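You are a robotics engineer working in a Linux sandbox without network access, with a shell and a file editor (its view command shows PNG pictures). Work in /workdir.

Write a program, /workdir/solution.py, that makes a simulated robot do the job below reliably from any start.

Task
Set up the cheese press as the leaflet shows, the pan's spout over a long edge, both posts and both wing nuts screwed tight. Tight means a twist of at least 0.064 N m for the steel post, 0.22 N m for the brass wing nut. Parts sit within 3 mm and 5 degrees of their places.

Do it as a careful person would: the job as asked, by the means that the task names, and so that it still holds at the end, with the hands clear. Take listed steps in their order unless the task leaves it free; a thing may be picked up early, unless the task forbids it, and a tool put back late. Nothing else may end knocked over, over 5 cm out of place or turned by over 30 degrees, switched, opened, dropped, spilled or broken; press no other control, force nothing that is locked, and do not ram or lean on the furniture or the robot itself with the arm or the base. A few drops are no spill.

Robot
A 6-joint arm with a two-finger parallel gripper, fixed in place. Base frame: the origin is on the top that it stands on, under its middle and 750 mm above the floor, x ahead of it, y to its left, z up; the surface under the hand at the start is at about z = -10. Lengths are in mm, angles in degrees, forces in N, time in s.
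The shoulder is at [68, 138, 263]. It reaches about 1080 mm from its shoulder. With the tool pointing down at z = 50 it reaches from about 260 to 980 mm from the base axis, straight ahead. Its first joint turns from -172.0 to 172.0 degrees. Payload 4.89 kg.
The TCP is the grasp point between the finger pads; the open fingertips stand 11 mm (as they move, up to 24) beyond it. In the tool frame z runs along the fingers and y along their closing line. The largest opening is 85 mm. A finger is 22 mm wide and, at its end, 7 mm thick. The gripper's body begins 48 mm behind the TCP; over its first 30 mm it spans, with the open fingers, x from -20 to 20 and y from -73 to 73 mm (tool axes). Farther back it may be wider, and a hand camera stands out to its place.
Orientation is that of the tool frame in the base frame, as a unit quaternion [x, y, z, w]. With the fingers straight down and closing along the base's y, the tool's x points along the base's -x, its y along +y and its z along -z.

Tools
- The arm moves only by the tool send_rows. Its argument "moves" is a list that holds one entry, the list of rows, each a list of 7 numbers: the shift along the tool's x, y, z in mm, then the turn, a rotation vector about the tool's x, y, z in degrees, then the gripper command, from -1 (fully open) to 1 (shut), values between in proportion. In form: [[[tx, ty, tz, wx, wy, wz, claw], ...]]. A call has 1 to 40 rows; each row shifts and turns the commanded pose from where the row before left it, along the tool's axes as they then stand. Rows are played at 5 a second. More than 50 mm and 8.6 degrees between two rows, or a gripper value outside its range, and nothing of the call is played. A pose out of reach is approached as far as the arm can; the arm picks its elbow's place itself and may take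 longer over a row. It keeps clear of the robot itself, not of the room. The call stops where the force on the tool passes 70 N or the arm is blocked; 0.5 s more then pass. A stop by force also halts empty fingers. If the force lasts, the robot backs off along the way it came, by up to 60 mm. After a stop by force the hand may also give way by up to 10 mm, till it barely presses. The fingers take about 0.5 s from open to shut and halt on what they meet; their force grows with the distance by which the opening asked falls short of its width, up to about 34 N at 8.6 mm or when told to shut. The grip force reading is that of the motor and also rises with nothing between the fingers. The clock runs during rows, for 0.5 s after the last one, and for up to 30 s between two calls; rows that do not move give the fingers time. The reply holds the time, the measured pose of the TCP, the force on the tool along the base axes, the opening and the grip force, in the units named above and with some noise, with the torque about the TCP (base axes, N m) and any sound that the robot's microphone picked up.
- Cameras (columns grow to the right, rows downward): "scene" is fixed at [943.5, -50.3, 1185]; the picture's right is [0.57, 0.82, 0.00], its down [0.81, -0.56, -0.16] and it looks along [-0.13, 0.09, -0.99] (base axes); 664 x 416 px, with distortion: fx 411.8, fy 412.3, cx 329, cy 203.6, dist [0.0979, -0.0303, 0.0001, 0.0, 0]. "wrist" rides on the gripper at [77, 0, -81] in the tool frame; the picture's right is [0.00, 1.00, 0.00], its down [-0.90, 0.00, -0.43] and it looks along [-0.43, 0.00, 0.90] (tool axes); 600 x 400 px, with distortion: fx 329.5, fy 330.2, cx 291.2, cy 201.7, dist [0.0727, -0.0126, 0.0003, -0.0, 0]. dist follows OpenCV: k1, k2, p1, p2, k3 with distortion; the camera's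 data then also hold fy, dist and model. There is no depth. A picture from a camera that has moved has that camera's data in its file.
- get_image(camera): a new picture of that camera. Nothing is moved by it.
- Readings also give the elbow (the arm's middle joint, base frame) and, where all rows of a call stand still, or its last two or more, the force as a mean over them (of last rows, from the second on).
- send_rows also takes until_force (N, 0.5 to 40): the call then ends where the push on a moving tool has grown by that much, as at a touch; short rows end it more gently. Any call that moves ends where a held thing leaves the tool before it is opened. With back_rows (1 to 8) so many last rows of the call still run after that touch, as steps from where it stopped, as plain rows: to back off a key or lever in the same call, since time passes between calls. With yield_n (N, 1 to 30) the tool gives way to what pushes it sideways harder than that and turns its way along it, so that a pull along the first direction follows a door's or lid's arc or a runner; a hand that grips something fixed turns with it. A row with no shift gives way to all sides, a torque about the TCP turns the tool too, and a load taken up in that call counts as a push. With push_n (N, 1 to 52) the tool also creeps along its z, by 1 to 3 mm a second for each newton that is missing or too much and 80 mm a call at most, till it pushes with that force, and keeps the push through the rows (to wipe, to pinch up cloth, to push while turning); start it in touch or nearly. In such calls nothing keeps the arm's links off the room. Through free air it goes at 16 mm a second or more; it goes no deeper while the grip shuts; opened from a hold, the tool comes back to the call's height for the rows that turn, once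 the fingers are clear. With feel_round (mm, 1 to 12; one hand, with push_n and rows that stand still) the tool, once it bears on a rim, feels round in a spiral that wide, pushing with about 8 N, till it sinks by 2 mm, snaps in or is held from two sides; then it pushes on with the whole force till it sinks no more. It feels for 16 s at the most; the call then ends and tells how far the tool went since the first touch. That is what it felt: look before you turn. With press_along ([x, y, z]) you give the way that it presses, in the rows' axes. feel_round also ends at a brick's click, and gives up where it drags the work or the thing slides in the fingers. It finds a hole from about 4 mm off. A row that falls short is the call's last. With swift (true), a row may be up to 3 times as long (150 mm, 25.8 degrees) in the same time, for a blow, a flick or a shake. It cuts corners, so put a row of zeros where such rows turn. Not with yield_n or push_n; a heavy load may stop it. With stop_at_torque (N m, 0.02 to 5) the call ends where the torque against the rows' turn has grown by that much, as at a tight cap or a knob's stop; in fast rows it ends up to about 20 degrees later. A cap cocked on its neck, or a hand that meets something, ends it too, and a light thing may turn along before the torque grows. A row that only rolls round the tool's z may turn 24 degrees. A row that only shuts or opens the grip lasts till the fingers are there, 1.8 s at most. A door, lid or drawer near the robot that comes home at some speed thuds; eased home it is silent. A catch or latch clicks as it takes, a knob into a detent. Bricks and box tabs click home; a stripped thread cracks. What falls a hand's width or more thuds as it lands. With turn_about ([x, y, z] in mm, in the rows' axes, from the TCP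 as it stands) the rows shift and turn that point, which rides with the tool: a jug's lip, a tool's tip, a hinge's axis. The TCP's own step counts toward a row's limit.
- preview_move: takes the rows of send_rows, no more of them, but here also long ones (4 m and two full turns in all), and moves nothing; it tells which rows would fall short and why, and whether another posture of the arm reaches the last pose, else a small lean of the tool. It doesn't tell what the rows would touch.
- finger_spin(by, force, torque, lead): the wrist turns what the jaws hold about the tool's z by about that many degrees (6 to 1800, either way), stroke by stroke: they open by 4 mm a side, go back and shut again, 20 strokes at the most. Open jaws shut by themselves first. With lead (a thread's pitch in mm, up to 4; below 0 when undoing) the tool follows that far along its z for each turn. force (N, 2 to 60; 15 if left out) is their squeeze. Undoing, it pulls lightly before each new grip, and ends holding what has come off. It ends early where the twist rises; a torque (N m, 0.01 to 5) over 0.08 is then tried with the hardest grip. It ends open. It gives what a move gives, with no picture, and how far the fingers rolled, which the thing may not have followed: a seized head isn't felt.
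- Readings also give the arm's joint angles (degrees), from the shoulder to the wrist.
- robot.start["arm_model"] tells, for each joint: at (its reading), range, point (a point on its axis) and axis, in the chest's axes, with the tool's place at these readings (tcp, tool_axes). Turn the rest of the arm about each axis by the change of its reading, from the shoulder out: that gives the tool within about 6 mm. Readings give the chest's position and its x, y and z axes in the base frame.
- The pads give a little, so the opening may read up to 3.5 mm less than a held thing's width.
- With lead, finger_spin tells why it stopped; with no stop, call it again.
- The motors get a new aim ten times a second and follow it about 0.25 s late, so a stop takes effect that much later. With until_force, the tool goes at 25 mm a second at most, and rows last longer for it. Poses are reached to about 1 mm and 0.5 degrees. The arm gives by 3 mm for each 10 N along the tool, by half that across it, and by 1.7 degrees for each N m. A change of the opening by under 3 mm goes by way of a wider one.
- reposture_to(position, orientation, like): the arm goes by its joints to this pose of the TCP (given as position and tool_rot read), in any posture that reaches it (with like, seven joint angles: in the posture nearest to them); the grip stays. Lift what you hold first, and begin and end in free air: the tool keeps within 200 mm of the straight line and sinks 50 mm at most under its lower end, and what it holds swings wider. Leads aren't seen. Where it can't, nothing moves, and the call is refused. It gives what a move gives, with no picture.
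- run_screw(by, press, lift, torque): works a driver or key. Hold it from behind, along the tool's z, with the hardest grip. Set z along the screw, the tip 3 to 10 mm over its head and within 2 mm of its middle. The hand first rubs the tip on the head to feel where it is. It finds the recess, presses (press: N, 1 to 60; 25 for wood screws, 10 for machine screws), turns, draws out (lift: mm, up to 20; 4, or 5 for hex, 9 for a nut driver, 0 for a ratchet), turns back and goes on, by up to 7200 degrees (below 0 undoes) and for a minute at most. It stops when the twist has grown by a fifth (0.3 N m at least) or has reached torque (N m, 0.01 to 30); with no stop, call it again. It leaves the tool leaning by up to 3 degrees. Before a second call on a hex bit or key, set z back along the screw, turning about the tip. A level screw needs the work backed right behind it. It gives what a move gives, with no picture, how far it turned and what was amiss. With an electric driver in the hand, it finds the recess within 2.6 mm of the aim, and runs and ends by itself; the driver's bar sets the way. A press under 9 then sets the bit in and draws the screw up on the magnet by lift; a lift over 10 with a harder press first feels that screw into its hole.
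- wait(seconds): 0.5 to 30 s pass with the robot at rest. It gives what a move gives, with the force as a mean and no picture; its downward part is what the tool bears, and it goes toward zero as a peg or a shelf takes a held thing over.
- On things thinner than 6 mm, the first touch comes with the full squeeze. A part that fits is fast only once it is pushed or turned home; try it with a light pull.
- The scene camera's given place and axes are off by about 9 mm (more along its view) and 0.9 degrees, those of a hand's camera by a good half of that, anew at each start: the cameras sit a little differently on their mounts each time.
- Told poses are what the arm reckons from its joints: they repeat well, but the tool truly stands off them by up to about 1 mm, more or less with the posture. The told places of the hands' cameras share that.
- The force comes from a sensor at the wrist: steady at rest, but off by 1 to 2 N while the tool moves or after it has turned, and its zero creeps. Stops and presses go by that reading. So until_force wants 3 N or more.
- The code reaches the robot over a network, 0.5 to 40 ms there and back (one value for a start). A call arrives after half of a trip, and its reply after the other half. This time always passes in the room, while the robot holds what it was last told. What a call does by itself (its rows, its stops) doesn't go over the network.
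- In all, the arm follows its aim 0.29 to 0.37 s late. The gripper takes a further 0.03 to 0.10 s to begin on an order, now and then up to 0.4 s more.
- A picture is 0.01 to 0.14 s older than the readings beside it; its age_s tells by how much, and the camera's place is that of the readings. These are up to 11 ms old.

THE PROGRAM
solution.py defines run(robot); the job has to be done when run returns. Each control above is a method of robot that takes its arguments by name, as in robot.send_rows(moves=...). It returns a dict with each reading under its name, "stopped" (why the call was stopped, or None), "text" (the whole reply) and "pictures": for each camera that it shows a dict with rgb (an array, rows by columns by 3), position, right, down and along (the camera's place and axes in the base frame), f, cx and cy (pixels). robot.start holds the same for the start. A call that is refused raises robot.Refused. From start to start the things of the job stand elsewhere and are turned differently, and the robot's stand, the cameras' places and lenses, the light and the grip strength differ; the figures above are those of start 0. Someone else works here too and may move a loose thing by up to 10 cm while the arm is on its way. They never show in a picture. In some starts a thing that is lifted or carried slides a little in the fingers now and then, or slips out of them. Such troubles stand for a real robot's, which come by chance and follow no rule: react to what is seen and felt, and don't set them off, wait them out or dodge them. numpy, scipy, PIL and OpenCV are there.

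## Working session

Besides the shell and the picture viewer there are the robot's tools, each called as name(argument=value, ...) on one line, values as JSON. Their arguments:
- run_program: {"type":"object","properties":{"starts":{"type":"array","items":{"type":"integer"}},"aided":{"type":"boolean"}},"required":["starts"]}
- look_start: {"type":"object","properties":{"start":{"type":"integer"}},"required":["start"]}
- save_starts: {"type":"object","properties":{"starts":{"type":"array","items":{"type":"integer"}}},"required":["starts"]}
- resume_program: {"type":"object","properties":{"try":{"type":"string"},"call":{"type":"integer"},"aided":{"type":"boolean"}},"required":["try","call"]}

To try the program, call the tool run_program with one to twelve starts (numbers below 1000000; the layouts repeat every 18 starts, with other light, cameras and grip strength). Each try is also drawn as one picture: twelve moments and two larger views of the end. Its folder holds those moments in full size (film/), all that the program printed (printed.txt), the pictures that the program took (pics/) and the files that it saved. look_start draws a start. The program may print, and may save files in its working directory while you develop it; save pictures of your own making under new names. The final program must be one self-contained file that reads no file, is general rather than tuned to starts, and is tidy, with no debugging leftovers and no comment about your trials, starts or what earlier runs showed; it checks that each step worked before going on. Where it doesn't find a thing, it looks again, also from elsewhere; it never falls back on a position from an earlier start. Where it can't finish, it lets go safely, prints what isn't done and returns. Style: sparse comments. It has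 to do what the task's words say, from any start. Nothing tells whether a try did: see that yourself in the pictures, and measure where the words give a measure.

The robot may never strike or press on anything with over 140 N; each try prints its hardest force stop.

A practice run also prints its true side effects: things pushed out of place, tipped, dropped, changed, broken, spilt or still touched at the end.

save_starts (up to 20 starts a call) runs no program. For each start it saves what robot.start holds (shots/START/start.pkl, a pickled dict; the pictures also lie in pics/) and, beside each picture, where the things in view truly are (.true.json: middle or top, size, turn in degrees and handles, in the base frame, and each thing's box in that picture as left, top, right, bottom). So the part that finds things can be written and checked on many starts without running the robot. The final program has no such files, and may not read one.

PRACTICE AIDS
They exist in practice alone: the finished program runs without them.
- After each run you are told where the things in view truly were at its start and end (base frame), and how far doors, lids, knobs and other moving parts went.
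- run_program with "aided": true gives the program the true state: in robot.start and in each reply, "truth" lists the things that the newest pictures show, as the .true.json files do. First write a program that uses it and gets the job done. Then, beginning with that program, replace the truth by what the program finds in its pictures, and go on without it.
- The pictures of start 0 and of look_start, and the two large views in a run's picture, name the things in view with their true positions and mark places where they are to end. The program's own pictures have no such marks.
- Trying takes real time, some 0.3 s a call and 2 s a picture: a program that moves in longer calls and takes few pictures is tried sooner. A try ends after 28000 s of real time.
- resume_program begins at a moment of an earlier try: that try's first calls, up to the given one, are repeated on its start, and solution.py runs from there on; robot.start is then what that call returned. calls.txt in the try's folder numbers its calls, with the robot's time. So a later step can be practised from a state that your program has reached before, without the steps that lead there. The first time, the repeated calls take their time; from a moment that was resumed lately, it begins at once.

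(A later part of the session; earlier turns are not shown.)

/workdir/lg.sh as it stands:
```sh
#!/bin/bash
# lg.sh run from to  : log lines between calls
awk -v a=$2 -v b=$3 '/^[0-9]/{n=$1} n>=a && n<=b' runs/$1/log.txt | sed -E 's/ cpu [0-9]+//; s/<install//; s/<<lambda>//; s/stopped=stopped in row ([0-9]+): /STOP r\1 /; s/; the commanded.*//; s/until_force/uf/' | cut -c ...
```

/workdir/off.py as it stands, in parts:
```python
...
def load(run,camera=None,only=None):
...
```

run_program(starts=[72,73,74,75,76,79,80,81,82,84,85,88], aided=true)

```text
start 72: the program ran to its end; ended at 3136 s after 1198 calls; force stops 0; side effects: none; picture: runs/024_start72/film.png
truly, at the start (base frame, mm): marble press bed middle [710.0, -43.0, 9.0], turned 95.0 degrees; drip pan middle [821.0, -488.0, 8.0], turned 95.0 degrees; cheese mold middle [813.0, -257.0, 33.0], turned 95.0 degrees; follower disc middle [716.0, -349.0, 15.0], turned 95.0 degrees; pusher block middle [848.0, -363.0, 21.0], turned 95.0 degrees; maple press bar middle [868.0, 230.0, 14.0], turned 90.0 degrees; coil spring middle [745.0, 130.0, 14.0], turned 90.0 degrees; coil spring middle [745.0, 185.0, 14.0], turned 90.0 degrees; walnut yoke middle [804.0, 230.0, 12.0], turned 90.0 degrees; brass washer middle [866.0, 393.0, 8.0], turned 90.0 degrees; brass washer middle [806.0, 393.0, 8.0], turned 90.0 degrees; steel post middle [678.0, 310.0, 91.0], turned 90.0 degrees; brass wing nut middle [745.0, 255.0, 9.0], turned 90.0 degrees; steel post middle [678.0, 390.0, 91.0], turned 90.0 degrees; brass wing nut middle [745.0, 340.0, 9.0], turned 90.0 degrees; cheese press leaflet middle [361.0, -150.0, 123.0], turned 90.0 degrees
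truly, at the end (base frame, mm): marble press bed middle [710.0, -43.0, 9.0], turned 95.0 degrees; drip pan middle [722.0, -42.0, 25.0], turned 95.0 degrees; cheese mold middle [710.0, -43.0, 54.0], turned 71.0 degrees; follower disc middle [710.0, -43.0, 78.0], turned 162.0 degrees; pusher block middle [710.0, -43.0, 93.0], turned 167.0 degrees; maple press bar middle [710.0, -43.0, 124.0], turned -86.0 degrees; coil spring middle [703.0, 52.0, 148.0], turned 20.0 degrees; coil spring middle [717.0, -138.0, 148.0], turned 35.0 degrees; walnut yoke middle [773.0, 97.0, 10.0], turned 2.0 degrees; brass washer middle [866.0, 393.0, 8.0], turned 90.0 degrees; brass washer middle [806.0, 393.0, 8.0], turned 90.0 degrees; steel post middle [718.0, -138.0, 108.0], turned 64.0 degrees; brass wing nut middle [745.0, 255.0, 9.0], turned 90.0 degrees; steel post middle [703.0, 51.0, 108.0], turned 65.0 degrees; brass wing nut middle [745.0, 340.0, 9.0], turned 90.0 degrees; cheese press leaflet middle [361.0, -150.0, 123.0], turned 90.0 degrees
[193] fitting the pan: DROP at [-447.  -57.   94.]
[282] fitting the follower: DROP at [  0. 165. 137.]
[342] fitting the pusher: DROP at [-192.  135.   44.]
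[465] fitting the spring: DROP at [ 95. 135. 139.]
[543] fitting the yoke: DROP at [142. -81. 269.]
[1198] Stopped: not found: yoke
[1198] Not done: yoke, washer, washer, nut, nut, tightening the nuts cpu 1765

start 73: the program ran to its end; ended at 725 s after 255 calls; force stops 0; side effects: none; picture: runs/024_start73/film.png
truly, at the start (base frame, mm): marble press bed middle [622.0, 94.0, 19.0], turned 42.0 degrees; drip pan middle [348.0, -269.0, 18.0], turned 45.0 degrees; cheese mold middle [522.0, -117.0, 43.0], turned 45.0 degrees; follower disc middle [389.0, -100.0, 25.0], turned 45.0 degrees; pusher block middle [462.0, -211.0, 31.0], turned 45.0 degrees; maple press bar middle [918.0, 185.0, 24.0], turned 45.0 degrees; coil spring middle [760.0, 201.0, 24.0], turned 45.0 degrees; coil spring middle [799.0, 240.0, 24.0], turned 45.0 degrees; walnut yoke middle [873.0, 230.0, 22.0], turned 45.0 degrees; brass washer middle [1032.0, 302.0, 18.0], turned 45.0 degrees; brass washer middle [989.0, 344.0, 18.0], turned 45.0 degrees; steel post middle [840.0, 376.0, 101.0], turned 45.0 degrees; brass wing nut middle [849.0, 290.0, 19.0], turned 45.0 degrees; steel post middle [897.0, 433.0, 101.0], turned 45.0 degrees; brass wing nut middle [909.0, 350.0, 19.0], turned 45.0 degrees; cheese press leaflet middle [329.0, 294.0, 133.0], turned 59.0 degrees
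truly, at the end (base frame, mm): marble press bed middle [622.0, 94.0, 19.0], turned 42.0 degrees; drip pan middle [348.0, -269.0, 18.0], turned 45.0 degrees; cheese mold middle [522.0, -117.0, 43.0], turned 45.0 degrees; follower disc middle [389.0, -100.0, 25.0], turned 45.0 degrees; pusher block middle [462.0, -211.0, 31.0], turned 45.0 degrees; maple press bar middle [918.0, 185.0, 24.0], turned 45.0 degrees; coil spring middle [760.0, 201.0, 24.0], turned 45.0 degrees; coil spring middle [799.0, 240.0, 24.0], turned 45.0 degrees; walnut yoke middle [873.0, 230.0, 22.0], turned 45.0 degrees; brass washer middle [1032.0, 302.0, 18.0], turned 45.0 degrees; brass washer middle [989.0, 344.0, 18.0], turned 45.0 degrees; steel post middle [681.0, 399.0, 8.0], turned 69.0 degrees; brass wing nut middle [849.0, 290.0, 19.0], turned 45.0 degrees; steel post middle [633.0, 592.0, 8.0], turned 133.0 degrees; brass wing nut middle [909.0, 350.0, 19.0], turned 45.0 degrees; cheese press leaflet middle [348.0, 326.0, 133.0], turned 39.0 degrees
[80] fitting the post: it left the fingers
[115] fitting the post: it left the fingers
[144] fitting the post: the fingers did not close on it
[172] fitting the post: it left the fingers
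[194] fitting the post: there is no way to grip it
[213] fitting the post: there is no way to grip it
[232] fitting the post: there is no way to grip it
[251] fitting the post: there is no way to grip it
[255] Stopped: fitting the post failed
[255] Not done: post, post, pan, mold, follower, pusher, bar, spring, spring, yoke, washer, washer, nut, nut, tightening the nuts cpu 399

start 74: the program ran to its end; ended at 1421 s after 689 calls; force stops 0; side effects: none; picture: runs/024_start74/film.png
truly, at the start (base frame, mm): marble press bed middle [735.0, -50.0, 9.0], turned 90.0 degrees; drip pan middle [802.0, -496.0, 8.0], turned 93.0 degrees; cheese mold middle [803.0, -266.0, 33.0], turned 93.0 degrees; follower disc middle [702.0, -354.0, 15.0], turned 93.0 degrees; pusher block middle [834.0, -372.0, 21.0], turned 93.0 degrees; maple press bar middle [868.0, 230.0, 14.0], turned 90.0 degrees; coil spring middle [745.0, 130.0, 14.0], turned 90.0 degrees; coil spring middle [745.0, 185.0, 14.0], turned 90.0 degrees; walnut yoke middle [804.0, 230.0, 12.0], turned 90.0 degrees; brass washer middle [866.0, 393.0, 8.0], turned 90.0 degrees; brass washer middle [806.0, 393.0, 8.0], turned 90.0 degrees; steel post middle [678.0, 310.0, 91.0], turned 90.0 degrees; brass wing nut middle [745.0, 255.0, 9.0], turned 90.0 degrees; steel post middle [678.0, 390.0, 91.0], turned 90.0 degrees; brass wing nut middle [745.0, 340.0, 9.0], turned 90.0 degrees; cheese press leaflet middle [373.0, -7.0, 123.0], turned 109.0 degrees
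truly, at the end (base frame, mm): marble press bed middle [735.0, -50.0, 9.0], turned 90.0 degrees; drip pan middle [746.0, -49.0, 25.0], turned 91.0 degrees; cheese mold middle [735.0, -50.0, 54.0], turned 64.0 degrees; follower disc middle [735.0, -50.0, 78.0], turned 121.0 degrees; pusher block middle [734.0, -49.0, 93.0], turned 124.0 degrees; maple press bar middle [735.0, -50.0, 124.0], turned 90.0 degrees; coil spring middle [734.0, -145.0, 148.0], turned 180.0 degrees; coil spring middle [735.0, 46.0, 148.0], turned 36.0 degrees; walnut yoke middle [735.0, -50.0, 170.0], turned -90.0 degrees; brass washer middle [735.0, 45.0, 178.0], turned 28.0 degrees; brass washer middle [734.0, -145.0, 178.0], turned 28.0 degrees; steel post middle [735.0, -145.0, 108.0], turned 69.0 degrees; brass wing nut middle [735.0, 45.0, 200.0], turned -1.0 degrees; steel post middle [735.0, 45.0, 108.0], turned 61.0 degrees; brass wing nut middle [735.0, -145.0, 200.0], turned 0.0 degrees
[38] fitting the post: it left the fingers
[207] fitting the pan: the fingers met something
[356] fitting the bar: DROP at [  3.  -2. 240.]
[417] fitting the spring: it left the fingers
[638] fitting the nut: DROP at [244.  75.  41.]
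[689] Not done: tightening the nuts cpu 327

start 75: the program ran to its end; ended at 1133 s after 625 calls; force stops 0; side effects: none; picture: runs/024_start75/film.png
truly, at the start (base frame, mm): marble press bed middle [733.0, -39.0, 9.0], turned 88.0 degrees; drip pan middle [815.0, -486.0, 8.0], turned 99.0 degrees; cheese mold middle [793.0, -256.0, 33.0], turned 99.0 degrees; follower disc middle [702.0, -354.0, 15.0], turned 99.0 degrees; pusher block middle [834.0, -359.0, 21.0], turned 99.0 degrees; maple press bar middle [868.0, 230.0, 14.0], turned 90.0 degrees; coil spring middle [745.0, 130.0, 14.0], turned 90.0 degrees; coil spring middle [745.0, 185.0, 14.0], turned 90.0 degrees; walnut yoke middle [804.0, 230.0, 12.0], turned 90.0 degrees; brass washer middle [866.0, 393.0, 8.0], turned 90.0 degrees; brass washer middle [806.0, 393.0, 8.0], turned 90.0 degrees; steel post middle [678.0, 310.0, 91.0], turned 90.0 degrees; brass wing nut middle [745.0, 255.0, 9.0], turned 90.0 degrees; steel post middle [678.0, 390.0, 91.0], turned 90.0 degrees; brass wing nut middle [745.0, 340.0, 9.0], turned 90.0 degrees; cheese press leaflet middle [408.0, -147.0, 123.0], turned 105.0 degrees
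truly, at the end (base frame, mm): marble press bed middle [732.0, -39.0, 9.0], turned 88.0 degrees; drip pan middle [742.0, -39.0, 25.0], turned 87.0 degrees; cheese mold middle [731.0, -39.0, 54.0], turned 66.0 degrees; follower disc middle [730.0, -40.0, 78.0], turned 127.0 degrees; pusher block middle [730.0, -40.0, 93.0], turned 127.0 degrees; maple press bar middle [731.0, -39.0, 124.0], turned -92.0 degrees; walnut yoke middle [731.0, -38.0, 170.0], turned 88.0 degrees; brass washer middle [735.0, 57.0, 178.0], turned 57.0 degrees; brass washer middle [728.0, -134.0, 178.0], turned 26.0 degrees; steel post middle [728.0, -134.0, 108.0], turned 58.0 degrees; brass wing nut middle [736.0, 56.0, 200.0], turned -2.0 degrees; steel post middle [736.0, 56.0, 108.0], turned 58.0 degrees; brass wing nut middle [728.0, -134.0, 200.0], turned -2.0 degrees
[398] fitting the yoke: DROP at [195. -59. 268.]
[490] fitting the washer: DROP at [353. -28.  62.]
[625] Not done: tightening the nuts cpu 213

start 76: the program ran to its end; ended at 2627 s after 1399 calls; force stops 0; side effects: none; picture: runs/024_start76/film.png
truly, at the start (base frame, mm): marble press bed middle [746.0, -48.0, 9.0], turned 91.0 degrees; drip pan middle [796.0, -501.0, 8.0], turned 83.0 degrees; cheese mold middle [839.0, -275.0, 33.0], turned 83.0 degrees; follower disc middle [724.0, -342.0, 15.0], turned 83.0 degrees; pusher block middle [850.0, -385.0, 21.0], turned 83.0 degrees; maple press bar middle [868.0, 230.0, 14.0], turned 90.0 degrees; coil spring middle [745.0, 130.0, 14.0], turned 90.0 degrees; coil spring middle [745.0, 185.0, 14.0], turned 90.0 degrees; walnut yoke middle [804.0, 230.0, 12.0], turned 90.0 degrees; brass washer middle [866.0, 393.0, 8.0],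 turned 90.0 degrees; brass washer middle [806.0, 393.0, 8.0], turned 90.0 degrees; steel post middle [678.0, 310.0, 91.0], turned 90.0 degrees; brass wing nut middle [745.0, 255.0, 9.0], turned 90.0 degrees; steel post middle [678.0, 390.0, 91.0], turned 90.0 degrees; brass wing nut middle [745.0, 340.0, 9.0], turned 90.0 degrees; gingham napkin middle [291.0, 347.0, 10.0], its own corners [[385.0, 295.0, -9.0], [348.0, 393.0, -9.0], [285.0, 472.0, -9.0], [173.0, 292.0, -8.0]], 23% lying open
truly, at the end (base frame, mm): marble press bed middle [746.0, -48.0, 9.0], turned 91.0 degrees; drip pan middle [757.0, -50.0, 25.0], turned 90.0 degrees; cheese mold middle [745.0, -50.0, 54.0], turned 53.0 degrees; follower disc middle [745.0, -50.0, 78.0], turned 145.0 degrees; pusher block middle [745.0, -49.0, 93.0], turned 114.0 degrees; maple press bar middle [746.0, -49.0, 124.0], turned -88.0 degrees; walnut yoke middle [746.0, -48.0, 170.0], turned 91.0 degrees; brass washer middle [748.0, -144.0, 178.0], turned 32.0 degrees; brass washer middle [794.0, 388.0, 11.0], turned 90.0 degrees; steel post middle [748.0, -143.0, 108.0], turned 65.0 degrees; brass wing nut middle [745.0, 255.0, 9.0], turned 90.0 degrees; steel post middle [744.0, 47.0, 108.0], turned 67.0 degrees; brass wing nut middle [745.0, 340.0, 9.0], turned 90.0 degrees; gingham napkin middle [291.0, 347.0, 10.0], its own corners [[385.0, 295.0, -9.0], [348.0, 393.0, -9.0], [285.0, 472.0, -9.0], [173.0, 292.0, -8.0]], 23% lying open; cheese press leaflet middle [358.0, 0.0, 123.0], turned 79.0 degrees; lunch napkin middle [0.0, 210.0, 2.0], its own corners [[76.0, 133.0, 1.0], [77.0, 140.0, 2.0], [71.0, 138.0, 3.0], [70.0, 137.0, 4.0]], 26% lying open
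[229] fitting the follower: DROP at [-175.  165.   69.]
[350] fitting the spring: DROP at [ 77. 135.  55.]
[412] fitting the spring: DROP at [184.  31.  40.]
[444] fitting the spring: it left the fingers
[504] fitting the yoke: DROP at [257. -63. 265.]
[564] fitting the washer: DROP at [435. -65.  62.]
[796] fitting the washer: it is not where it was
[1399] Stopped: not found: washer
[1399] Not done: washer, nut, nut, tightening the nuts cpu 708

start 79: the program ran to its end; ended at 1258 s after 684 calls; force stops 0; side effects: none; picture: runs/024_start79/film.png
truly, at the start (base frame, mm): marble press bed middle [631.0, 83.0, 19.0], turned 46.0 degrees; drip pan middle [337.0, -269.0, 18.0], turned 39.0 degrees; cheese mold middle [523.0, -133.0, 43.0], turned 39.0 degrees; follower disc middle [393.0, -104.0, 25.0], turned 39.0 degrees; pusher block middle [455.0, -221.0, 31.0], turned 39.0 degrees; maple press bar middle [918.0, 185.0, 24.0], turned 45.0 degrees; coil spring middle [760.0, 202.0, 24.0], turned 45.0 degrees; coil spring middle [799.0, 240.0, 24.0], turned 45.0 degrees; walnut yoke middle [873.0, 231.0, 22.0], turned 45.0 degrees; brass washer middle [1032.0, 302.0, 18.0], turned 45.0 degrees; brass washer middle [989.0, 344.0, 18.0], turned 45.0 degrees; steel post middle [840.0, 376.0, 101.0], turned 45.0 degrees; brass wing nut middle [849.0, 290.0, 19.0], turned 45.0 degrees; steel post middle [897.0, 433.0, 101.0], turned 45.0 degrees; brass wing nut middle [909.0, 350.0, 19.0], turned 45.0 degrees; cheese press leaflet middle [408.0, 378.0, 133.0], turned 33.0 degrees
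truly, at the end (base frame, mm): marble press bed middle [630.0, 83.0, 19.0], turned 46.0 degrees; drip pan middle [637.0, 75.0, 35.0], turned 46.0 degrees; cheese mold middle [629.0, 83.0, 64.0], turned 92.0 degrees; follower disc middle [630.0, 84.0, 88.0], turned 9.0 degrees; pusher block middle [629.0, 83.0, 103.0], turned 26.0 degrees; maple press bar middle [629.0, 83.0, 134.0], turned 46.0 degrees; walnut yoke middle [630.0, 84.0, 180.0], turned 45.0 degrees; brass washer middle [696.0, 152.0, 188.0], turned -27.0 degrees; brass washer middle [564.0, 15.0, 188.0], turned -29.0 degrees; steel post middle [564.0, 15.0, 118.0], turned 1.0 degrees; brass wing nut middle [564.0, 15.0, 210.0], turned -44.0 degrees; steel post middle [696.0, 151.0, 118.0], turned -29.0 degrees; brass wing nut middle [696.0, 151.0, 210.0], turned -44.0 degrees
[210] fitting the mold: DROP at [-231.  -68.   85.]
[270] fitting the follower: DROP at [-150.  165.   69.]
[331] fitting the pusher: DROP at [-276.   14.   41.]
[486] fitting the yoke: DROP at [275. -71.  95.]
[684] Not done: tightening the nuts cpu 252

start 80: the program ran to its end; ended at 1736 s after 766 calls; force stops 0; side effects: none; picture: runs/024_start80/film.png
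truly, at the start (base frame, mm): marble press bed middle [649.0, 66.0, 19.0], turned 48.0 degrees; drip pan middle [370.0, -277.0, 18.0], turned 47.0 degrees; cheese mold middle [536.0, -118.0, 43.0], turned 47.0 degrees; follower disc middle [403.0, -107.0, 25.0], turned 47.0 degrees; pusher block middle [481.0, -214.0, 31.0], turned 47.0 degrees; maple press bar middle [918.0, 185.0, 24.0], turned 45.0 degrees; coil spring middle [760.0, 202.0, 24.0], turned 45.0 degrees; coil spring middle [799.0, 240.0, 24.0], turned 45.0 degrees; walnut yoke middle [873.0, 231.0, 22.0], turned 45.0 degrees; brass washer middle [1032.0, 302.0, 18.0], turned 45.0 degrees; brass washer middle [989.0, 344.0, 18.0], turned 45.0 degrees; steel post middle [840.0, 376.0, 101.0], turned 45.0 degrees; brass wing nut middle [849.0, 290.0, 19.0], turned 45.0 degrees; steel post middle [897.0, 433.0, 101.0], turned 45.0 degrees; brass wing nut middle [909.0, 350.0, 19.0], turned 45.0 degrees; cheese press leaflet middle [379.0, 367.0, 133.0], turned 52.0 degrees
truly, at the end (base frame, mm): marble press bed middle [649.0, 66.0, 19.0], turned 48.0 degrees; drip pan middle [659.0, 58.0, 35.0], turned 48.0 degrees; cheese mold middle [650.0, 67.0, 64.0], turned 155.0 degrees; follower disc middle [649.0, 66.0, 88.0], turned 26.0 degrees; pusher block middle [650.0, 66.0, 103.0], turned 62.0 degrees; maple press bar middle [649.0, 66.0, 135.0], turned 48.0 degrees; coil spring middle [586.0, -5.0, 153.0], turned 153.0 degrees; coil spring middle [565.0, 48.0, 35.0], turned -22.0 degrees; walnut yoke middle [873.0, 231.0, 22.0], turned 45.0 degrees; brass washer middle [1032.0, 302.0, 18.0], turned 45.0 degrees; brass washer middle [989.0, 344.0, 18.0], turned 45.0 degrees; steel post middle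 [586.0, -4.0, 118.0], turned 3.0 degrees; brass wing nut middle [848.0, 290.0, 19.0], turned 45.0 degrees; steel post middle [713.0, 136.0, 118.0], turned -27.0 degrees; brass wing nut middle [909.0, 350.0, 19.0], turned 45.0 degrees
[176] fitting the pan: DROP at [  0. 135. 110.]
[266] fitting the follower: DROP at [  0. 118. 140.]
[320] fitting the pusher: it is not where it was
[381] fitting the bar: it left the fingers
[443] fitting the spring: DROP at [-95.  46. 245.]
[547] fitting the spring: DROP at [-95.  40. 186.]
[600] fitting the spring: there is no way to grip it
[619] fitting the spring: there is no way to grip it
[647] fitting the spring: there is no way to grip it
[684] fitting the spring: there is no way to grip it
[720] fitting the spring: there is no way to grip it
[738] fitting the spring: there is no way to grip it
[761] fitting the spring: it is not where it was
[766] Stopped: fitting the spring failed
[766] Not done: spring, yoke, washer, washer, nut, nut, tightening the nuts cpu 622

start 81: the program ran to its end; ended at 1563 s after 790 calls; force stops 0; side effects: none; picture: runs/024_start81/film.png
truly, at the start (base frame, mm): marble press bed middle [632.0, 79.0, 19.0], turned 47.0 degrees; drip pan middle [368.0, -280.0, 18.0], turned 44.0 degrees; cheese mold middle [543.0, -129.0, 43.0], turned 44.0 degrees; follower disc middle [411.0, -111.0, 25.0], turned 44.0 degrees; pusher block middle [482.0, -223.0, 31.0], turned 44.0 degrees; maple press bar middle [918.0, 185.0, 24.0], turned 45.0 degrees; coil spring middle [760.0, 202.0, 24.0], turned 45.0 degrees; coil spring middle [799.0, 240.0, 24.0], turned 45.0 degrees; walnut yoke middle [873.0, 231.0, 22.0], turned 45.0 degrees; brass washer middle [1032.0,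 302.0, 18.0], turned 45.0 degrees; brass washer middle [989.0, 344.0, 18.0], turned 45.0 degrees; steel post middle [840.0, 376.0, 101.0], turned 45.0 degrees; brass wing nut middle [849.0, 290.0, 19.0], turned 45.0 degrees; steel post middle [897.0, 433.0, 101.0], turned 45.0 degrees; brass wing nut middle [909.0, 350.0, 19.0], turned 45.0 degrees; cheese press leaflet middle [351.0, 306.0, 133.0], turned 55.0 degrees
truly, at the end (base frame, mm): marble press bed middle [632.0, 79.0, 19.0], turned 47.0 degrees; drip pan middle [640.0, 70.0, 35.0], turned 47.0 degrees; cheese mold middle [632.0, 78.0, 64.0], turned 90.0 degrees; follower disc middle [632.0, 78.0, 88.0], turned 18.0 degrees; pusher block middle [632.0, 79.0, 103.0], turned 38.0 degrees; maple press bar middle [633.0, 79.0, 134.0], turned 47.0 degrees; walnut yoke middle [632.0, 78.0, 180.0], turned 47.0 degrees; brass washer middle [697.0, 149.0, 188.0], turned -26.0 degrees; brass washer middle [567.0, 10.0, 188.0], turned -42.0 degrees; steel post middle [568.0, 9.0, 118.0], turned 4.0 degrees; brass wing nut middle [568.0, 9.0, 210.0], turned -43.0 degrees; steel post middle [697.0, 148.0, 118.0], turned -20.0 degrees; brass wing nut middle [697.0, 148.0, 210.0], turned -43.0 degrees
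[287] fitting the follower: DROP at [ -0. 165.  77.]
[348] fitting the pusher: DROP at [-267.   10.   41.]
[410] fitting the bar: DROP at [ 272. -136.   94.]
[563] fitting the washer: DROP at [-71. 110.  90.]
[662] fitting the nut: DROP at [ 52. 135.  46.]
[723] fitting the nut: DROP at [137. 135.  44.]
[790] Not done: tightening the nuts cpu 369

start 82: the program ran to its end; ended at 3388 s after 1532 calls; force stops 0; side effects: none; picture: runs/024_start82/film.png
truly, at the start (base frame, mm): marble press bed middle [783.0, -38.0, 9.0], turned 91.0 degrees; drip pan middle [805.0, -482.0, 8.0], turned 92.0 degrees; cheese mold middle [811.0, -252.0, 33.0], turned 92.0 degrees; follower disc middle [709.0, -337.0, 15.0], turned 92.0 degrees; pusher block middle [839.0, -359.0, 21.0], turned 92.0 degrees; maple press bar middle [868.0, 230.0, 14.0], turned 90.0 degrees; coil spring middle [745.0, 130.0, 14.0], turned 90.0 degrees; coil spring middle [745.0, 185.0, 14.0], turned 90.0 degrees; walnut yoke middle [804.0, 230.0, 12.0], turned 90.0 degrees; brass washer middle [866.0, 393.0, 8.0], turned 90.0 degrees; brass washer middle [806.0, 393.0, 8.0], turned 90.0 degrees; steel post middle [678.0, 310.0, 91.0], turned 90.0 degrees; brass wing nut middle [745.0, 255.0, 9.0], turned 90.0 degrees; steel post middle [678.0, 390.0, 91.0], turned 90.0 degrees; brass wing nut middle [745.0, 340.0, 9.0], turned 90.0 degrees; cheese press leaflet middle [385.0, -141.0, 123.0], turned 104.0 degrees
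truly, at the end (base frame, mm): marble press bed middle [783.0, -39.0, 9.0], turned 91.0 degrees; drip pan middle [795.0, -39.0, 25.0], turned 91.0 degrees; cheese mold middle [782.0, -39.0, 54.0], turned 64.0 degrees; follower disc middle [783.0, -40.0, 78.0], turned 123.0 degrees; pusher block middle [783.0, -40.0, 93.0], turned 161.0 degrees; maple press bar middle [783.0, -40.0, 124.0], turned 91.0 degrees; walnut yoke middle [784.0, -39.0, 170.0], turned -90.0 degrees; brass washer middle [782.0, 56.0, 178.0], turned 172.0 degrees; brass washer middle [784.0, -134.0, 178.0], turned 52.0 degrees; steel post middle [784.0, -134.0, 108.0], turned 61.0 degrees; brass wing nut middle [782.0, 56.0, 200.0], turned -7.0 degrees; steel post middle [782.0, 56.0, 108.0], turned 61.0 degrees; brass wing nut middle [784.0, -134.0, 200.0], turned 0.0 degrees
[236] fitting the pan: it is not where it was
[266] fitting the pan: it left the fingers
[388] fitting the pusher: DROP at [-150.  135.   44.]
[419] fitting the pusher: it left the fingers
[510] fitting the spring: DROP at [-88. 136.  55.]
[590] fitting the spring: DROP at [ 95.  -1. 240.]
[624] fitting the yoke: DROP at [268. -24. 167.]
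[685] fitting the washer: DROP at [-95. 136. 207.]
[746] fitting the washer: DROP at [ 95. 134. 158.]
[816] fitting the nut: DROP at [-95. 166. 139.]
[876] fitting the nut: DROP at [202. 132.  44.]
[1532] Not done: tightening the nuts cpu 1262

start 84: the program ran to its end; ended at 1703 s after 855 calls; force stops 0; side effects: none; picture: runs/024_start84/film.png
truly, at the start (base frame, mm): marble press bed middle [611.0, 106.0, 19.0], turned 48.0 degrees; drip pan middle [366.0, -287.0, 18.0], turned 49.0 degrees; cheese mold middle [529.0, -123.0, 43.0], turned 49.0 degrees; follower disc middle [396.0, -115.0, 25.0], turned 49.0 degrees; pusher block middle [476.0, -221.0, 31.0], turned 49.0 degrees; maple press bar middle [918.0, 185.0, 24.0], turned 45.0 degrees; coil spring middle [760.0, 202.0, 24.0], turned 45.0 degrees; coil spring middle [799.0, 240.0, 24.0], turned 45.0 degrees; walnut yoke middle [873.0, 231.0, 22.0], turned 45.0 degrees; brass washer middle [1032.0, 302.0, 18.0], turned 45.0 degrees; brass washer middle [989.0, 344.0, 18.0], turned 45.0 degrees; steel post middle [840.0, 376.0, 101.0], turned 45.0 degrees; brass wing nut middle [849.0, 290.0, 19.0], turned 45.0 degrees; steel post middle [897.0, 433.0, 101.0], turned 45.0 degrees; brass wing nut middle [909.0, 350.0, 19.0], turned 45.0 degrees; cheese press leaflet middle [367.0, 321.0, 133.0], turned 51.0 degrees
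truly, at the end (base frame, mm): marble press bed middle [609.0, 105.0, 19.0], turned 48.0 degrees; drip pan middle [618.0, 97.0, 35.0], turned 48.0 degrees; cheese mold middle [610.0, 105.0, 64.0], turned 96.0 degrees; follower disc middle [609.0, 105.0, 88.0], turned -28.0 degrees; pusher block middle [609.0, 105.0, 103.0], turned 67.0 degrees; maple press bar middle [609.0, 105.0, 134.0], turned -132.0 degrees; coil spring middle [672.0, 176.0, 158.0], turned 110.0 degrees; walnut yoke middle [609.0, 105.0, 180.0], turned 48.0 degrees; brass washer middle [673.0, 175.0, 188.0], turned 57.0 degrees; brass washer middle [546.0, 34.0, 188.0], turned -56.0 degrees; steel post middle [546.0, 35.0, 118.0], turned 3.0 degrees; brass wing nut middle [546.0, 35.0, 210.0], turned -41.0 degrees; steel post middle [673.0, 176.0, 118.0], turned -27.0 degrees; brass wing nut middle [673.0, 176.0, 210.0], turned -42.0 degrees
[243] fitting the follower: DROP at [ -0.  71. 135.]
[333] fitting the bar: DROP at [ 204. -134.  240.]
[437] fitting the spring: DROP at [208. 136.  46.]
[507] fitting the yoke: DROP at [201. -85. 240.]
[567] fitting the washer: DROP at [-95. 110.  90.]
[628] fitting the washer: DROP at [101.  -3. 240.]
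[758] fitting the nut: DROP at [ 77. 135.  46.]
[855] Not done: tightening the nuts cpu 385

start 85: the program ran to its end; ended at 1696 s after 1155 calls; force stops 0; side effects: none; picture: runs/024_start85/film.png
truly, at the start (base frame, mm): marble press bed middle [612.0, 111.0, 19.0], turned 46.0 degrees; drip pan middle [347.0, -267.0, 18.0], turned 40.0 degrees; cheese mold middle [532.0, -130.0, 43.0], turned 40.0 degrees; follower disc middle [402.0, -102.0, 25.0], turned 40.0 degrees; pusher block middle [465.0, -218.0, 31.0], turned 40.0 degrees; maple press bar middle [918.0, 185.0, 24.0], turned 45.0 degrees; coil spring middle [760.0, 201.0, 24.0], turned 45.0 degrees; coil spring middle [799.0, 240.0, 24.0], turned 45.0 degrees; walnut yoke middle [873.0, 230.0, 22.0], turned 45.0 degrees; brass washer middle [1032.0, 302.0, 18.0], turned 45.0 degrees; brass washer middle [989.0, 344.0, 18.0], turned 45.0 degrees; steel post middle [840.0, 376.0, 101.0], turned 45.0 degrees; brass wing nut middle [849.0, 290.0, 19.0], turned 45.0 degrees; steel post middle [897.0, 433.0, 101.0], turned 45.0 degrees; brass wing nut middle [909.0, 350.0, 19.0], turned 45.0 degrees; cheese press leaflet middle [369.0, 291.0, 133.0], turned 37.0 degrees
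truly, at the end (base frame, mm): marble press bed middle [612.0, 111.0, 19.0], turned 46.0 degrees; drip pan middle [605.0, 119.0, 35.0], turned -134.0 degrees; cheese mold middle [612.0, 111.0, 64.0], turned 85.0 degrees; follower disc middle [611.0, 111.0, 88.0], turned 56.0 degrees; pusher block middle [416.0, 134.0, 23.0], turned -116.0 degrees; maple press bar middle [918.0, 185.0, 24.0], turned 45.0 degrees; coil spring middle [760.0, 201.0, 24.0], turned 45.0 degrees; coil spring middle [799.0, 240.0, 24.0], turned 45.0 degrees; walnut yoke middle [873.0, 230.0, 22.0], turned 45.0 degrees; brass washer middle [1032.0, 302.0, 18.0], turned 45.0 degrees; brass washer middle [989.0, 344.0, 18.0], turned 45.0 degrees; steel post middle [546.0, 43.0, 118.0], turned 1.0 degrees; brass wing nut middle [849.0, 290.0, 19.0], turned 45.0 degrees; steel post middle [678.0, 179.0, 118.0], turned -29.0 degrees; brass wing nut middle [909.0, 350.0, 19.0], turned 45.0 degrees; cheese press leaflet middle [368.0, 295.0, 133.0], turned 29.0 degrees
[182] fitting the pan: it is not where it was
[301] fitting the pusher: DROP at [ -0. 166. 143.]
[366] fitting the pusher: it would not go in
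[796] fitting the pusher: it would not go in
[866] fitting the pusher: it would not go in
[936] fitting the pusher: it would not go in
[1006] fitting the pusher: it would not go in
[1076] fitting the pusher: it would not go in
[1146] fitting the pusher: it would not go in
[1155] Stopped: fitting the pusher failed
[1155] Not done: pusher, bar, spring, spring, yoke, washer, washer, nut, nut, tightening the nuts cpu 370

start 88: the program ran to its end; ended at 1956 s after 2894 calls; force stops 0; side effects: none; picture: runs/024_start88/film.png
truly, at the start (base frame, mm): marble press bed middle [741.0, -46.0, 9.0], turned 92.0 degrees; drip pan middle [802.0, -504.0, 8.0], turned 94.0 degrees; cheese mold middle [802.0, -274.0, 33.0], turned 94.0 degrees; follower disc middle [702.0, -362.0, 15.0], turned 94.0 degrees; pusher block middle [833.0, -380.0, 21.0], turned 94.0 degrees; maple press bar middle [868.0, 230.0, 14.0], turned 90.0 degrees; coil spring middle [745.0, 130.0, 14.0], turned 90.0 degrees; coil spring middle [745.0, 185.0, 14.0], turned 90.0 degrees; walnut yoke middle [804.0, 230.0, 12.0], turned 90.0 degrees; brass washer middle [866.0, 393.0, 8.0], turned 90.0 degrees; brass washer middle [806.0, 393.0, 8.0], turned 90.0 degrees; steel post middle [678.0, 310.0, 91.0], turned 90.0 degrees; brass wing nut middle [745.0, 255.0, 9.0], turned 90.0 degrees; steel post middle [678.0, 390.0, 91.0], turned 90.0 degrees; brass wing nut middle [745.0, 340.0, 9.0], turned 90.0 degrees; gingham napkin middle [291.0, 347.0, 10.0], its own corners [[385.0, 295.0, -9.0], [348.0, 393.0, -9.0], [285.0, 472.0, -9.0], [173.0, 292.0, -8.0]], 23% lying open
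truly, at the end (base frame, mm): marble press bed middle [740.0, -45.0, 9.0], turned 92.0 degrees; drip pan middle [752.0, -44.0, 25.0], turned 97.0 degrees; cheese mold middle [740.0, -45.0, 54.0], turned 66.0 degrees; follower disc middle [741.0, -45.0, 78.0], turned 153.0 degrees; pusher block middle [742.0, -44.0, 93.0], turned 150.0 degrees; maple press bar middle [740.0, -45.0, 124.0], turned 92.0 degrees; walnut yoke middle [740.0, -44.0, 170.0], turned -88.0 degrees; brass washer middle [736.0, 50.0, 178.0], turned 32.0 degrees; brass washer middle [743.0, -140.0, 178.0], turned 48.0 degrees; steel post middle [744.0, -140.0, 108.0], turned 56.0 degrees; brass wing nut middle [736.0, 50.0, 200.0], turned 3.0 degrees; steel post middle [736.0, 50.0, 108.0], turned 63.0 degrees; brass wing nut middle [744.0, -140.0, 200.0], turned 3.0 degrees
[38] fitting the post: it left the fingers
[203] fitting the pan: it left the fingers
[292] fitting the follower: it left the fingers
[353] fitting the pusher: DROP at [-228.   92.   43.]
[414] fitting the bar: DROP at [ 267. -138.  240.]
[475] fitting the spring: DROP at [ 52. 136.  55.]
[569] fitting the spring: the fingers did not close on it
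[820] fitting the spring: there is no place to look from
[2648] fitting the spring: there is no way to grip it
[2711] fitting the washer: DROP at [-95. 136. 248.]
[2780] fitting the washer: DROP at [ 96.   0. 240.]
[2814] fitting the nut: it left the fingers
[2894] Not done: tightening the nuts cpu 610
```

```bash
cd /workdir; ./lg.sh 024_start88 200 262 170 | grep -v "^[0-9]" | grep -v "lower\|track_bed"; cat > tr.py <<'E'
# tr.py RUN name [from to]: changes of the truth
import sys,glob,pickle
last=None
a,b=(map(int,sys.argv[3:5]) if sys.argv[3:] else (0,99999))
for f in sorted(glob.glob(f'runs/{sys.argv[1]}/p*.pkl')):
    if not a<=int(f[-8:-4])<=b: continue
    T=[t for t in pickle.load(open(f,'rb')).get('truth',[]) if sys.argv[2] in t['name']]
    last=last or []
    for t in T:
        s=[*t['centre'],t['yaw'],t['tilt']]
        if not any(max(abs(x-y) for x,y in zip(s,o))<1.2 for o in last[-4:]):
            print(f[-8:-4],s); last.append(s)
E
python3 tr.py 024_start88 pan; awk '$1>830 && $1<2640 {print $3}' runs/024_start88/log.txt | sort | uniq -c | sort -rn | head -5; grep -c "## preview" runs/024*/log.txt; grep "## preview" runs/024_start88/log.txt | cut -c1-220| sed -n '1p;50p;300p;900p'
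```

```text
  !! fitting the pan: it left the fingers
  ## locate pan views 2 0.53/1.00 t1 e12 T0; 0.28/1.00 t21 e30 T0; 0.25/0.87 t25 e209 T0; 0.22/0.89 t26 e252 T0
  ## locate pan views 3 0.48/1.00 t1 e11 T0; 0.26/1.00 t2 e26 T0; 0.25/1.00 t7 e13 T0; 0.18/1.00 t1 e18 T0
  ## polish pan 0.55/1.00 t1 e12 T0
  ## polish pan 0.28/1.00 t0 e22 T0
  ## polish pan 0.55/1.00 t1 e12 T0
  ## choose pan 0 at [ 759.7 -516.2   -0.9] lean 0 [-49.2  55.3  22.4] in 0 w 4.5 c 5
  ## pinpoint pan 0.52/0.81 [ 759.7 -515.9   -0.9] ERR [0.2 0.1 1.1] yaw -0.5 tilt 0
  ## track_load pan 0.10/0.28 slid 0.36/0.40 d [ 0.2 -0.2  9.5] [ 0.2  0.  -0.1] ERR [ 1.3 -0.   4.8] yaw -4.6 tilt 2
  ## enter True [ 0.3 -0.3 -1. ]
  ## inspect pan 0.40/1.00 off [-0.3 -0.3  1.5] ERR [ 0.   0.6 -0.1] yaw -3.1 tilt 0 True [np.float64(2.0)]
  ## choose mold 0 at [ 802.6 -273.2   -2.1] lean 0 [-33.5  68.6  -3.5] in 0 w 4.2 c 4
  ## pinpoint mold 0.85/0.94 [ 802.3 -273.5   -2.1] ERR [ 0.3  0.5 -0.1] yaw 86.0 tilt 0
  ## pinpoint mold 0.88/0.86 [ 802.4 -273.3   -2.1] ERR [ 0.4  0.7 -0.1] yaw 86.0 tilt 0
0002 [802.0, -504.0, 8.0, 94.0, 0]
0208 [771.0, -515.0, 8.0, 95.0, 0]
0236 [752.0, -43.0, 51.0, 97.0, 2]
0248 [752.0, -44.0, 25.0, 97.0, 0]
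     13 wrist
     13 follow<go<look
runs/024_start72/log.txt:0
runs/024_start73/log.txt:0
runs/024_start74/log.txt:0
runs/024_start75/log.txt:0
runs/024_start76/log.txt:0
runs/024_start79/log.txt:0
runs/024_start80/log.txt:0
runs/024_start81/log.txt:0
runs/024_start82/log.txt:0
runs/024_start84/log.txt:0
runs/024_start85/log.txt:273
runs/024_start88/log.txt:1956
  ## preview reaches<route<go would fall short: row 1, 2, 3, 4, 5, 6, 7, 8, 9, 10, 11, 12, 13, 14, 15, 16, 17, 18, 19 (row 1: the arm would meet the robot's body; short by 1.0 mm and 8.0 degrees; another posture of the a
  ## preview reaches<route<go would fall short: row 2, 3, 4, 5, 6, 7, 8, 9, 10, 11, 12, 13, 14, 15, 16, 17, 18, 19, 20, 21, 22, 23 (row 2: the arm would meet the robot's body; short by 11.0 mm and 0.0 degrees; another po
  ## preview reaches<route<go would fall short: row 2, 3, 4, 5, 6, 7, 8, 9, 10, 11, 12, 13, 14, 15, 16, 17, 18, 19 (row 2: the arm would meet the robot's body; short by 20.0 mm and 0.0 degrees; another posture of the arm
  ## preview reaches<route<go would fall short: row 2, 3, 4, 5, 6, 7, 8, 9, 10 (row 2: the arm would meet the robot's body; short by 14.0 mm and 8.0 degrees; another posture of the arm reaches the last pose)
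```

```bash
cd /workdir; awk '$1>560 && $1<2660 || /!!|choose/' runs/024_start88/log.txt | grep -v "PIC" | sed -n '/569\|did not close/,/no way to grip/p' | cut -c1-110 | awk 'NR%3==0' | head -40; python3 tr.py 024_start88 spring 470 2700;  grep -B3 -m1 "## preview" runs/024_start85/log.txt | cut -c1-200; python3 tr.py 024_start85 pusher;  python3 tr.py 024_start73 post; python3 tr.py 024_start80 spring; python3 tr.py 024_start72 yoke; python3 tr.py 024_start76 washer; python3 tr.py 024_start82 nut 800 2000
```

```text
570 1204.3 follow<withdraw<let_go [479.9 -43.1 112.9] F [-0.4 0.6 -0.5] tz 0.04 o 0.0 j6 -4.7 
576 1213.8 follow<go<look [323.9 -121.3 330.8] F [-1.4 1.1 -3.2] tz -0.09 o 85.1 j6 -97.0 
585 1231.7 follow<go<look [616.0 140.5 189.4] F [-2.5 0.9 -1.6] tz -0.02 o 85.1 j6 16.4 
594 1250.8 follow<go<look [613.0 -105.3 249.1] F [-1.7 1.6 -2.4] tz -0.02 o 85.1 j6 -9.8 
603 1272.5 follow<go<look [650.6 -6.9 181.7] F [-2.3 1.4 -3.4] tz -0.01 o 85.1 j6 1.2 
612 1294.3 follow<go<look [424.1 -20.4 306.9] F [-1.4 1.7 -2.4] tz -0.02 o 85.1 j6 -10.3 
621 1314.4 follow<go<look [612.0 -22.0 101.3] F [-0.5 -1.3 -3.5] tz -0.17 o 85.1 j6 -123.2 
625 1327.0 follow<go<pick [615.8 -36.9 73.3] F [0.4 -0.3 -4.7] tz -0.11 o 30.7 j6 -132.8 
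629 1331.7 grip<take<pick [611.6 -24.0 18.9] F [0.26 -0.14 0.41] tz 0.0 o 19.5 j6 -131.8 
634 1341.7 probe<place<install until_force=5 [726.3 65.9 223.6] F [1.2 0.4 -0.4] tz -0.19 o 19.5 j6 -141.8 
637 1344.7 probe<lower<enter until_force=4 [726.3 66.2 216.0] F [-0.3 -0.8 0.2] tz 0.12 o 19.5 j6 -141.8 
640 1354.9 probe<lower<enter until_force=4 [726.5 67.0 148.0] F [-0.1 -0.1 0.9] tz -0.01 o 19.5 j6 -141.8 
643 1359.3 follow<withdraw<close_views [726.5 66.8 249.6] F [0.0 -0.2 -0.7] tz -0.02 o 30.7 j6 -141.7 
2602 1434.3 follow<go<look [776.4 -452.5 275.2] F [-0.2 1.2 -1.0] tz -0.08 o 85.1 j6 -160.4 
2611 1447.4 follow<go<look [602.3 -33.4 339.4] F [-1.1 2.1 -1.7] tz -0.07 o 85.1 j6 -133.8 
2620 1462.8 follow<go<look [752.6 -623.6 332.0] F [0.2 1.1 -0.6] tz -0.08 o 85.1 j6 -154.9 
2629 1480.8 follow<go<look [752.7 294.5 339.2] F [0.0 2.1 -1.1] tz -0.07 o 85.1 j6 -87.5 
2638 1497.4 follow<go<look [782.2 -455.2 341.8] F [-1.1 2.4 -1.2] tz -0.03 o 85.1 j6 -144.9 
2647 1510.9 follow<go<look [606.6 -31.1 338.9] F [-0.3 1.0 -0.8] tz -0.06 o 85.1 j6 -117.0 
0481 [745.0, 130.0, 14.0, 90.0, 0]
0481 [612.0, -26.0, 0.0, 19.0, 90]
0546 [743.0, -140.0, 246.0, -178.0, 0]
0559 [743.0, -141.0, 145.0, -177.0, 2]
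0633 [738.0, 51.0, 246.0, 46.0, 2]
2603 [744.0, -140.0, 148.0, -177.0, 0]
2603 [738.0, 50.0, 148.0, 47.0, 0]
  ## polish pusher 0.41/1.00 t0 e0 T180 cpu 178
  ## polish pusher 0.28/1.00 t87 e3 T180 cpu 180
  ## polish pusher 0.28/1.00 t3 e44 T180 cpu 181
  ## preview reaches<route<go would fall short: row 12, 13, 14, 15, 16, 17, 18, 19, 20, 21, 22 (row 12: the arm would meet the robot's body; short by 8.0 mm and 3.0 degrees; another posture of the arm
0002 [465.0, -218.0, 31.0, 40.0, 0]
0305 [418.0, 131.0, 23.0, -118.0, 180]
0332 [611.0, 110.0, 157.0, -162.0, 180]
0340 [611.0, 111.0, 146.0, -163.0, 180]
0762 [611.0, 112.0, 157.0, -162.0, 180]
0910 [611.0, 111.0, 145.0, -161.0, 180]
0945 [418.0, 133.0, 23.0, -117.0, 180]
1085 [416.0, 133.0, 23.0, -117.0, 180]
1112 [611.0, 110.0, 157.0, -161.0, 180]
0002 [840.0, 376.0, 101.0, 45.0, 0]
0002 [897.0, 433.0, 101.0, 45.0, 0]
0086 [687.0, 405.0, 8.0, 67.0, 92]
0121 [633.0, 592.0, 8.0, 133.0, 92]
0178 [681.0, 399.0, 8.0, 69.0, 92]
0002 [760.0, 202.0, 24.0, 45.0, 0]
0002 [799.0, 240.0, 24.0, 45.0, 0]
0447 [561.0, 20.0, 41.0, 3.0, 0]
0521 [585.0, -4.0, 258.0, 153.0, 0]
0534 [585.0, -5.0, 157.0, 153.0, 1]
0551 [586.0, -5.0, 153.0, 153.0, 4]
0551 [565.0, 48.0, 35.0, -22.0, 90]
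0002 [804.0, 230.0, 12.0, 90.0, 0]
0548 [773.0, 97.0, 10.0, 2.0, 61]
0002 [866.0, 393.0, 8.0, 90.0, 0]
0002 [806.0, 393.0, 8.0, 90.0, 0]
0569 [794.0, 388.0, 11.0, 90.0, 90]
0768 [748.0, -144.0, 233.0, 27.0, 0]
0776 [748.0, -143.0, 221.0, 27.0, 0]
0789 [748.0, -144.0, 178.0, 32.0, 0]
0800 [784.0, -39.0, 170.0, -90.0, 0]
0800 [745.0, 255.0, 9.0, 90.0, 0]
0800 [745.0, 340.0, 9.0, 90.0, 0]
0821 [620.0, -137.0, 1.0, 1.0, 0]
0848 [783.0, -134.0, 240.0, 0.0, 1]
0860 [784.0, -39.0, 170.0, -90.0, 0]
0860 [745.0, 255.0, 9.0, 90.0, 0]
0860 [784.0, -134.0, 200.0, 0.0, 0]
0882 [643.0, 163.0, 5.0, -7.0, 33]
1500 [782.0, 55.0, 241.0, -6.0, 1]
1508 [784.0, -39.0, 170.0, -90.0, 0]
1508 [783.0, 55.0, 228.0, -7.0, 0]
1508 [784.0, -134.0, 200.0, 0.0, 0]
1526 [782.0, 56.0, 200.0, -7.0, 0]
```

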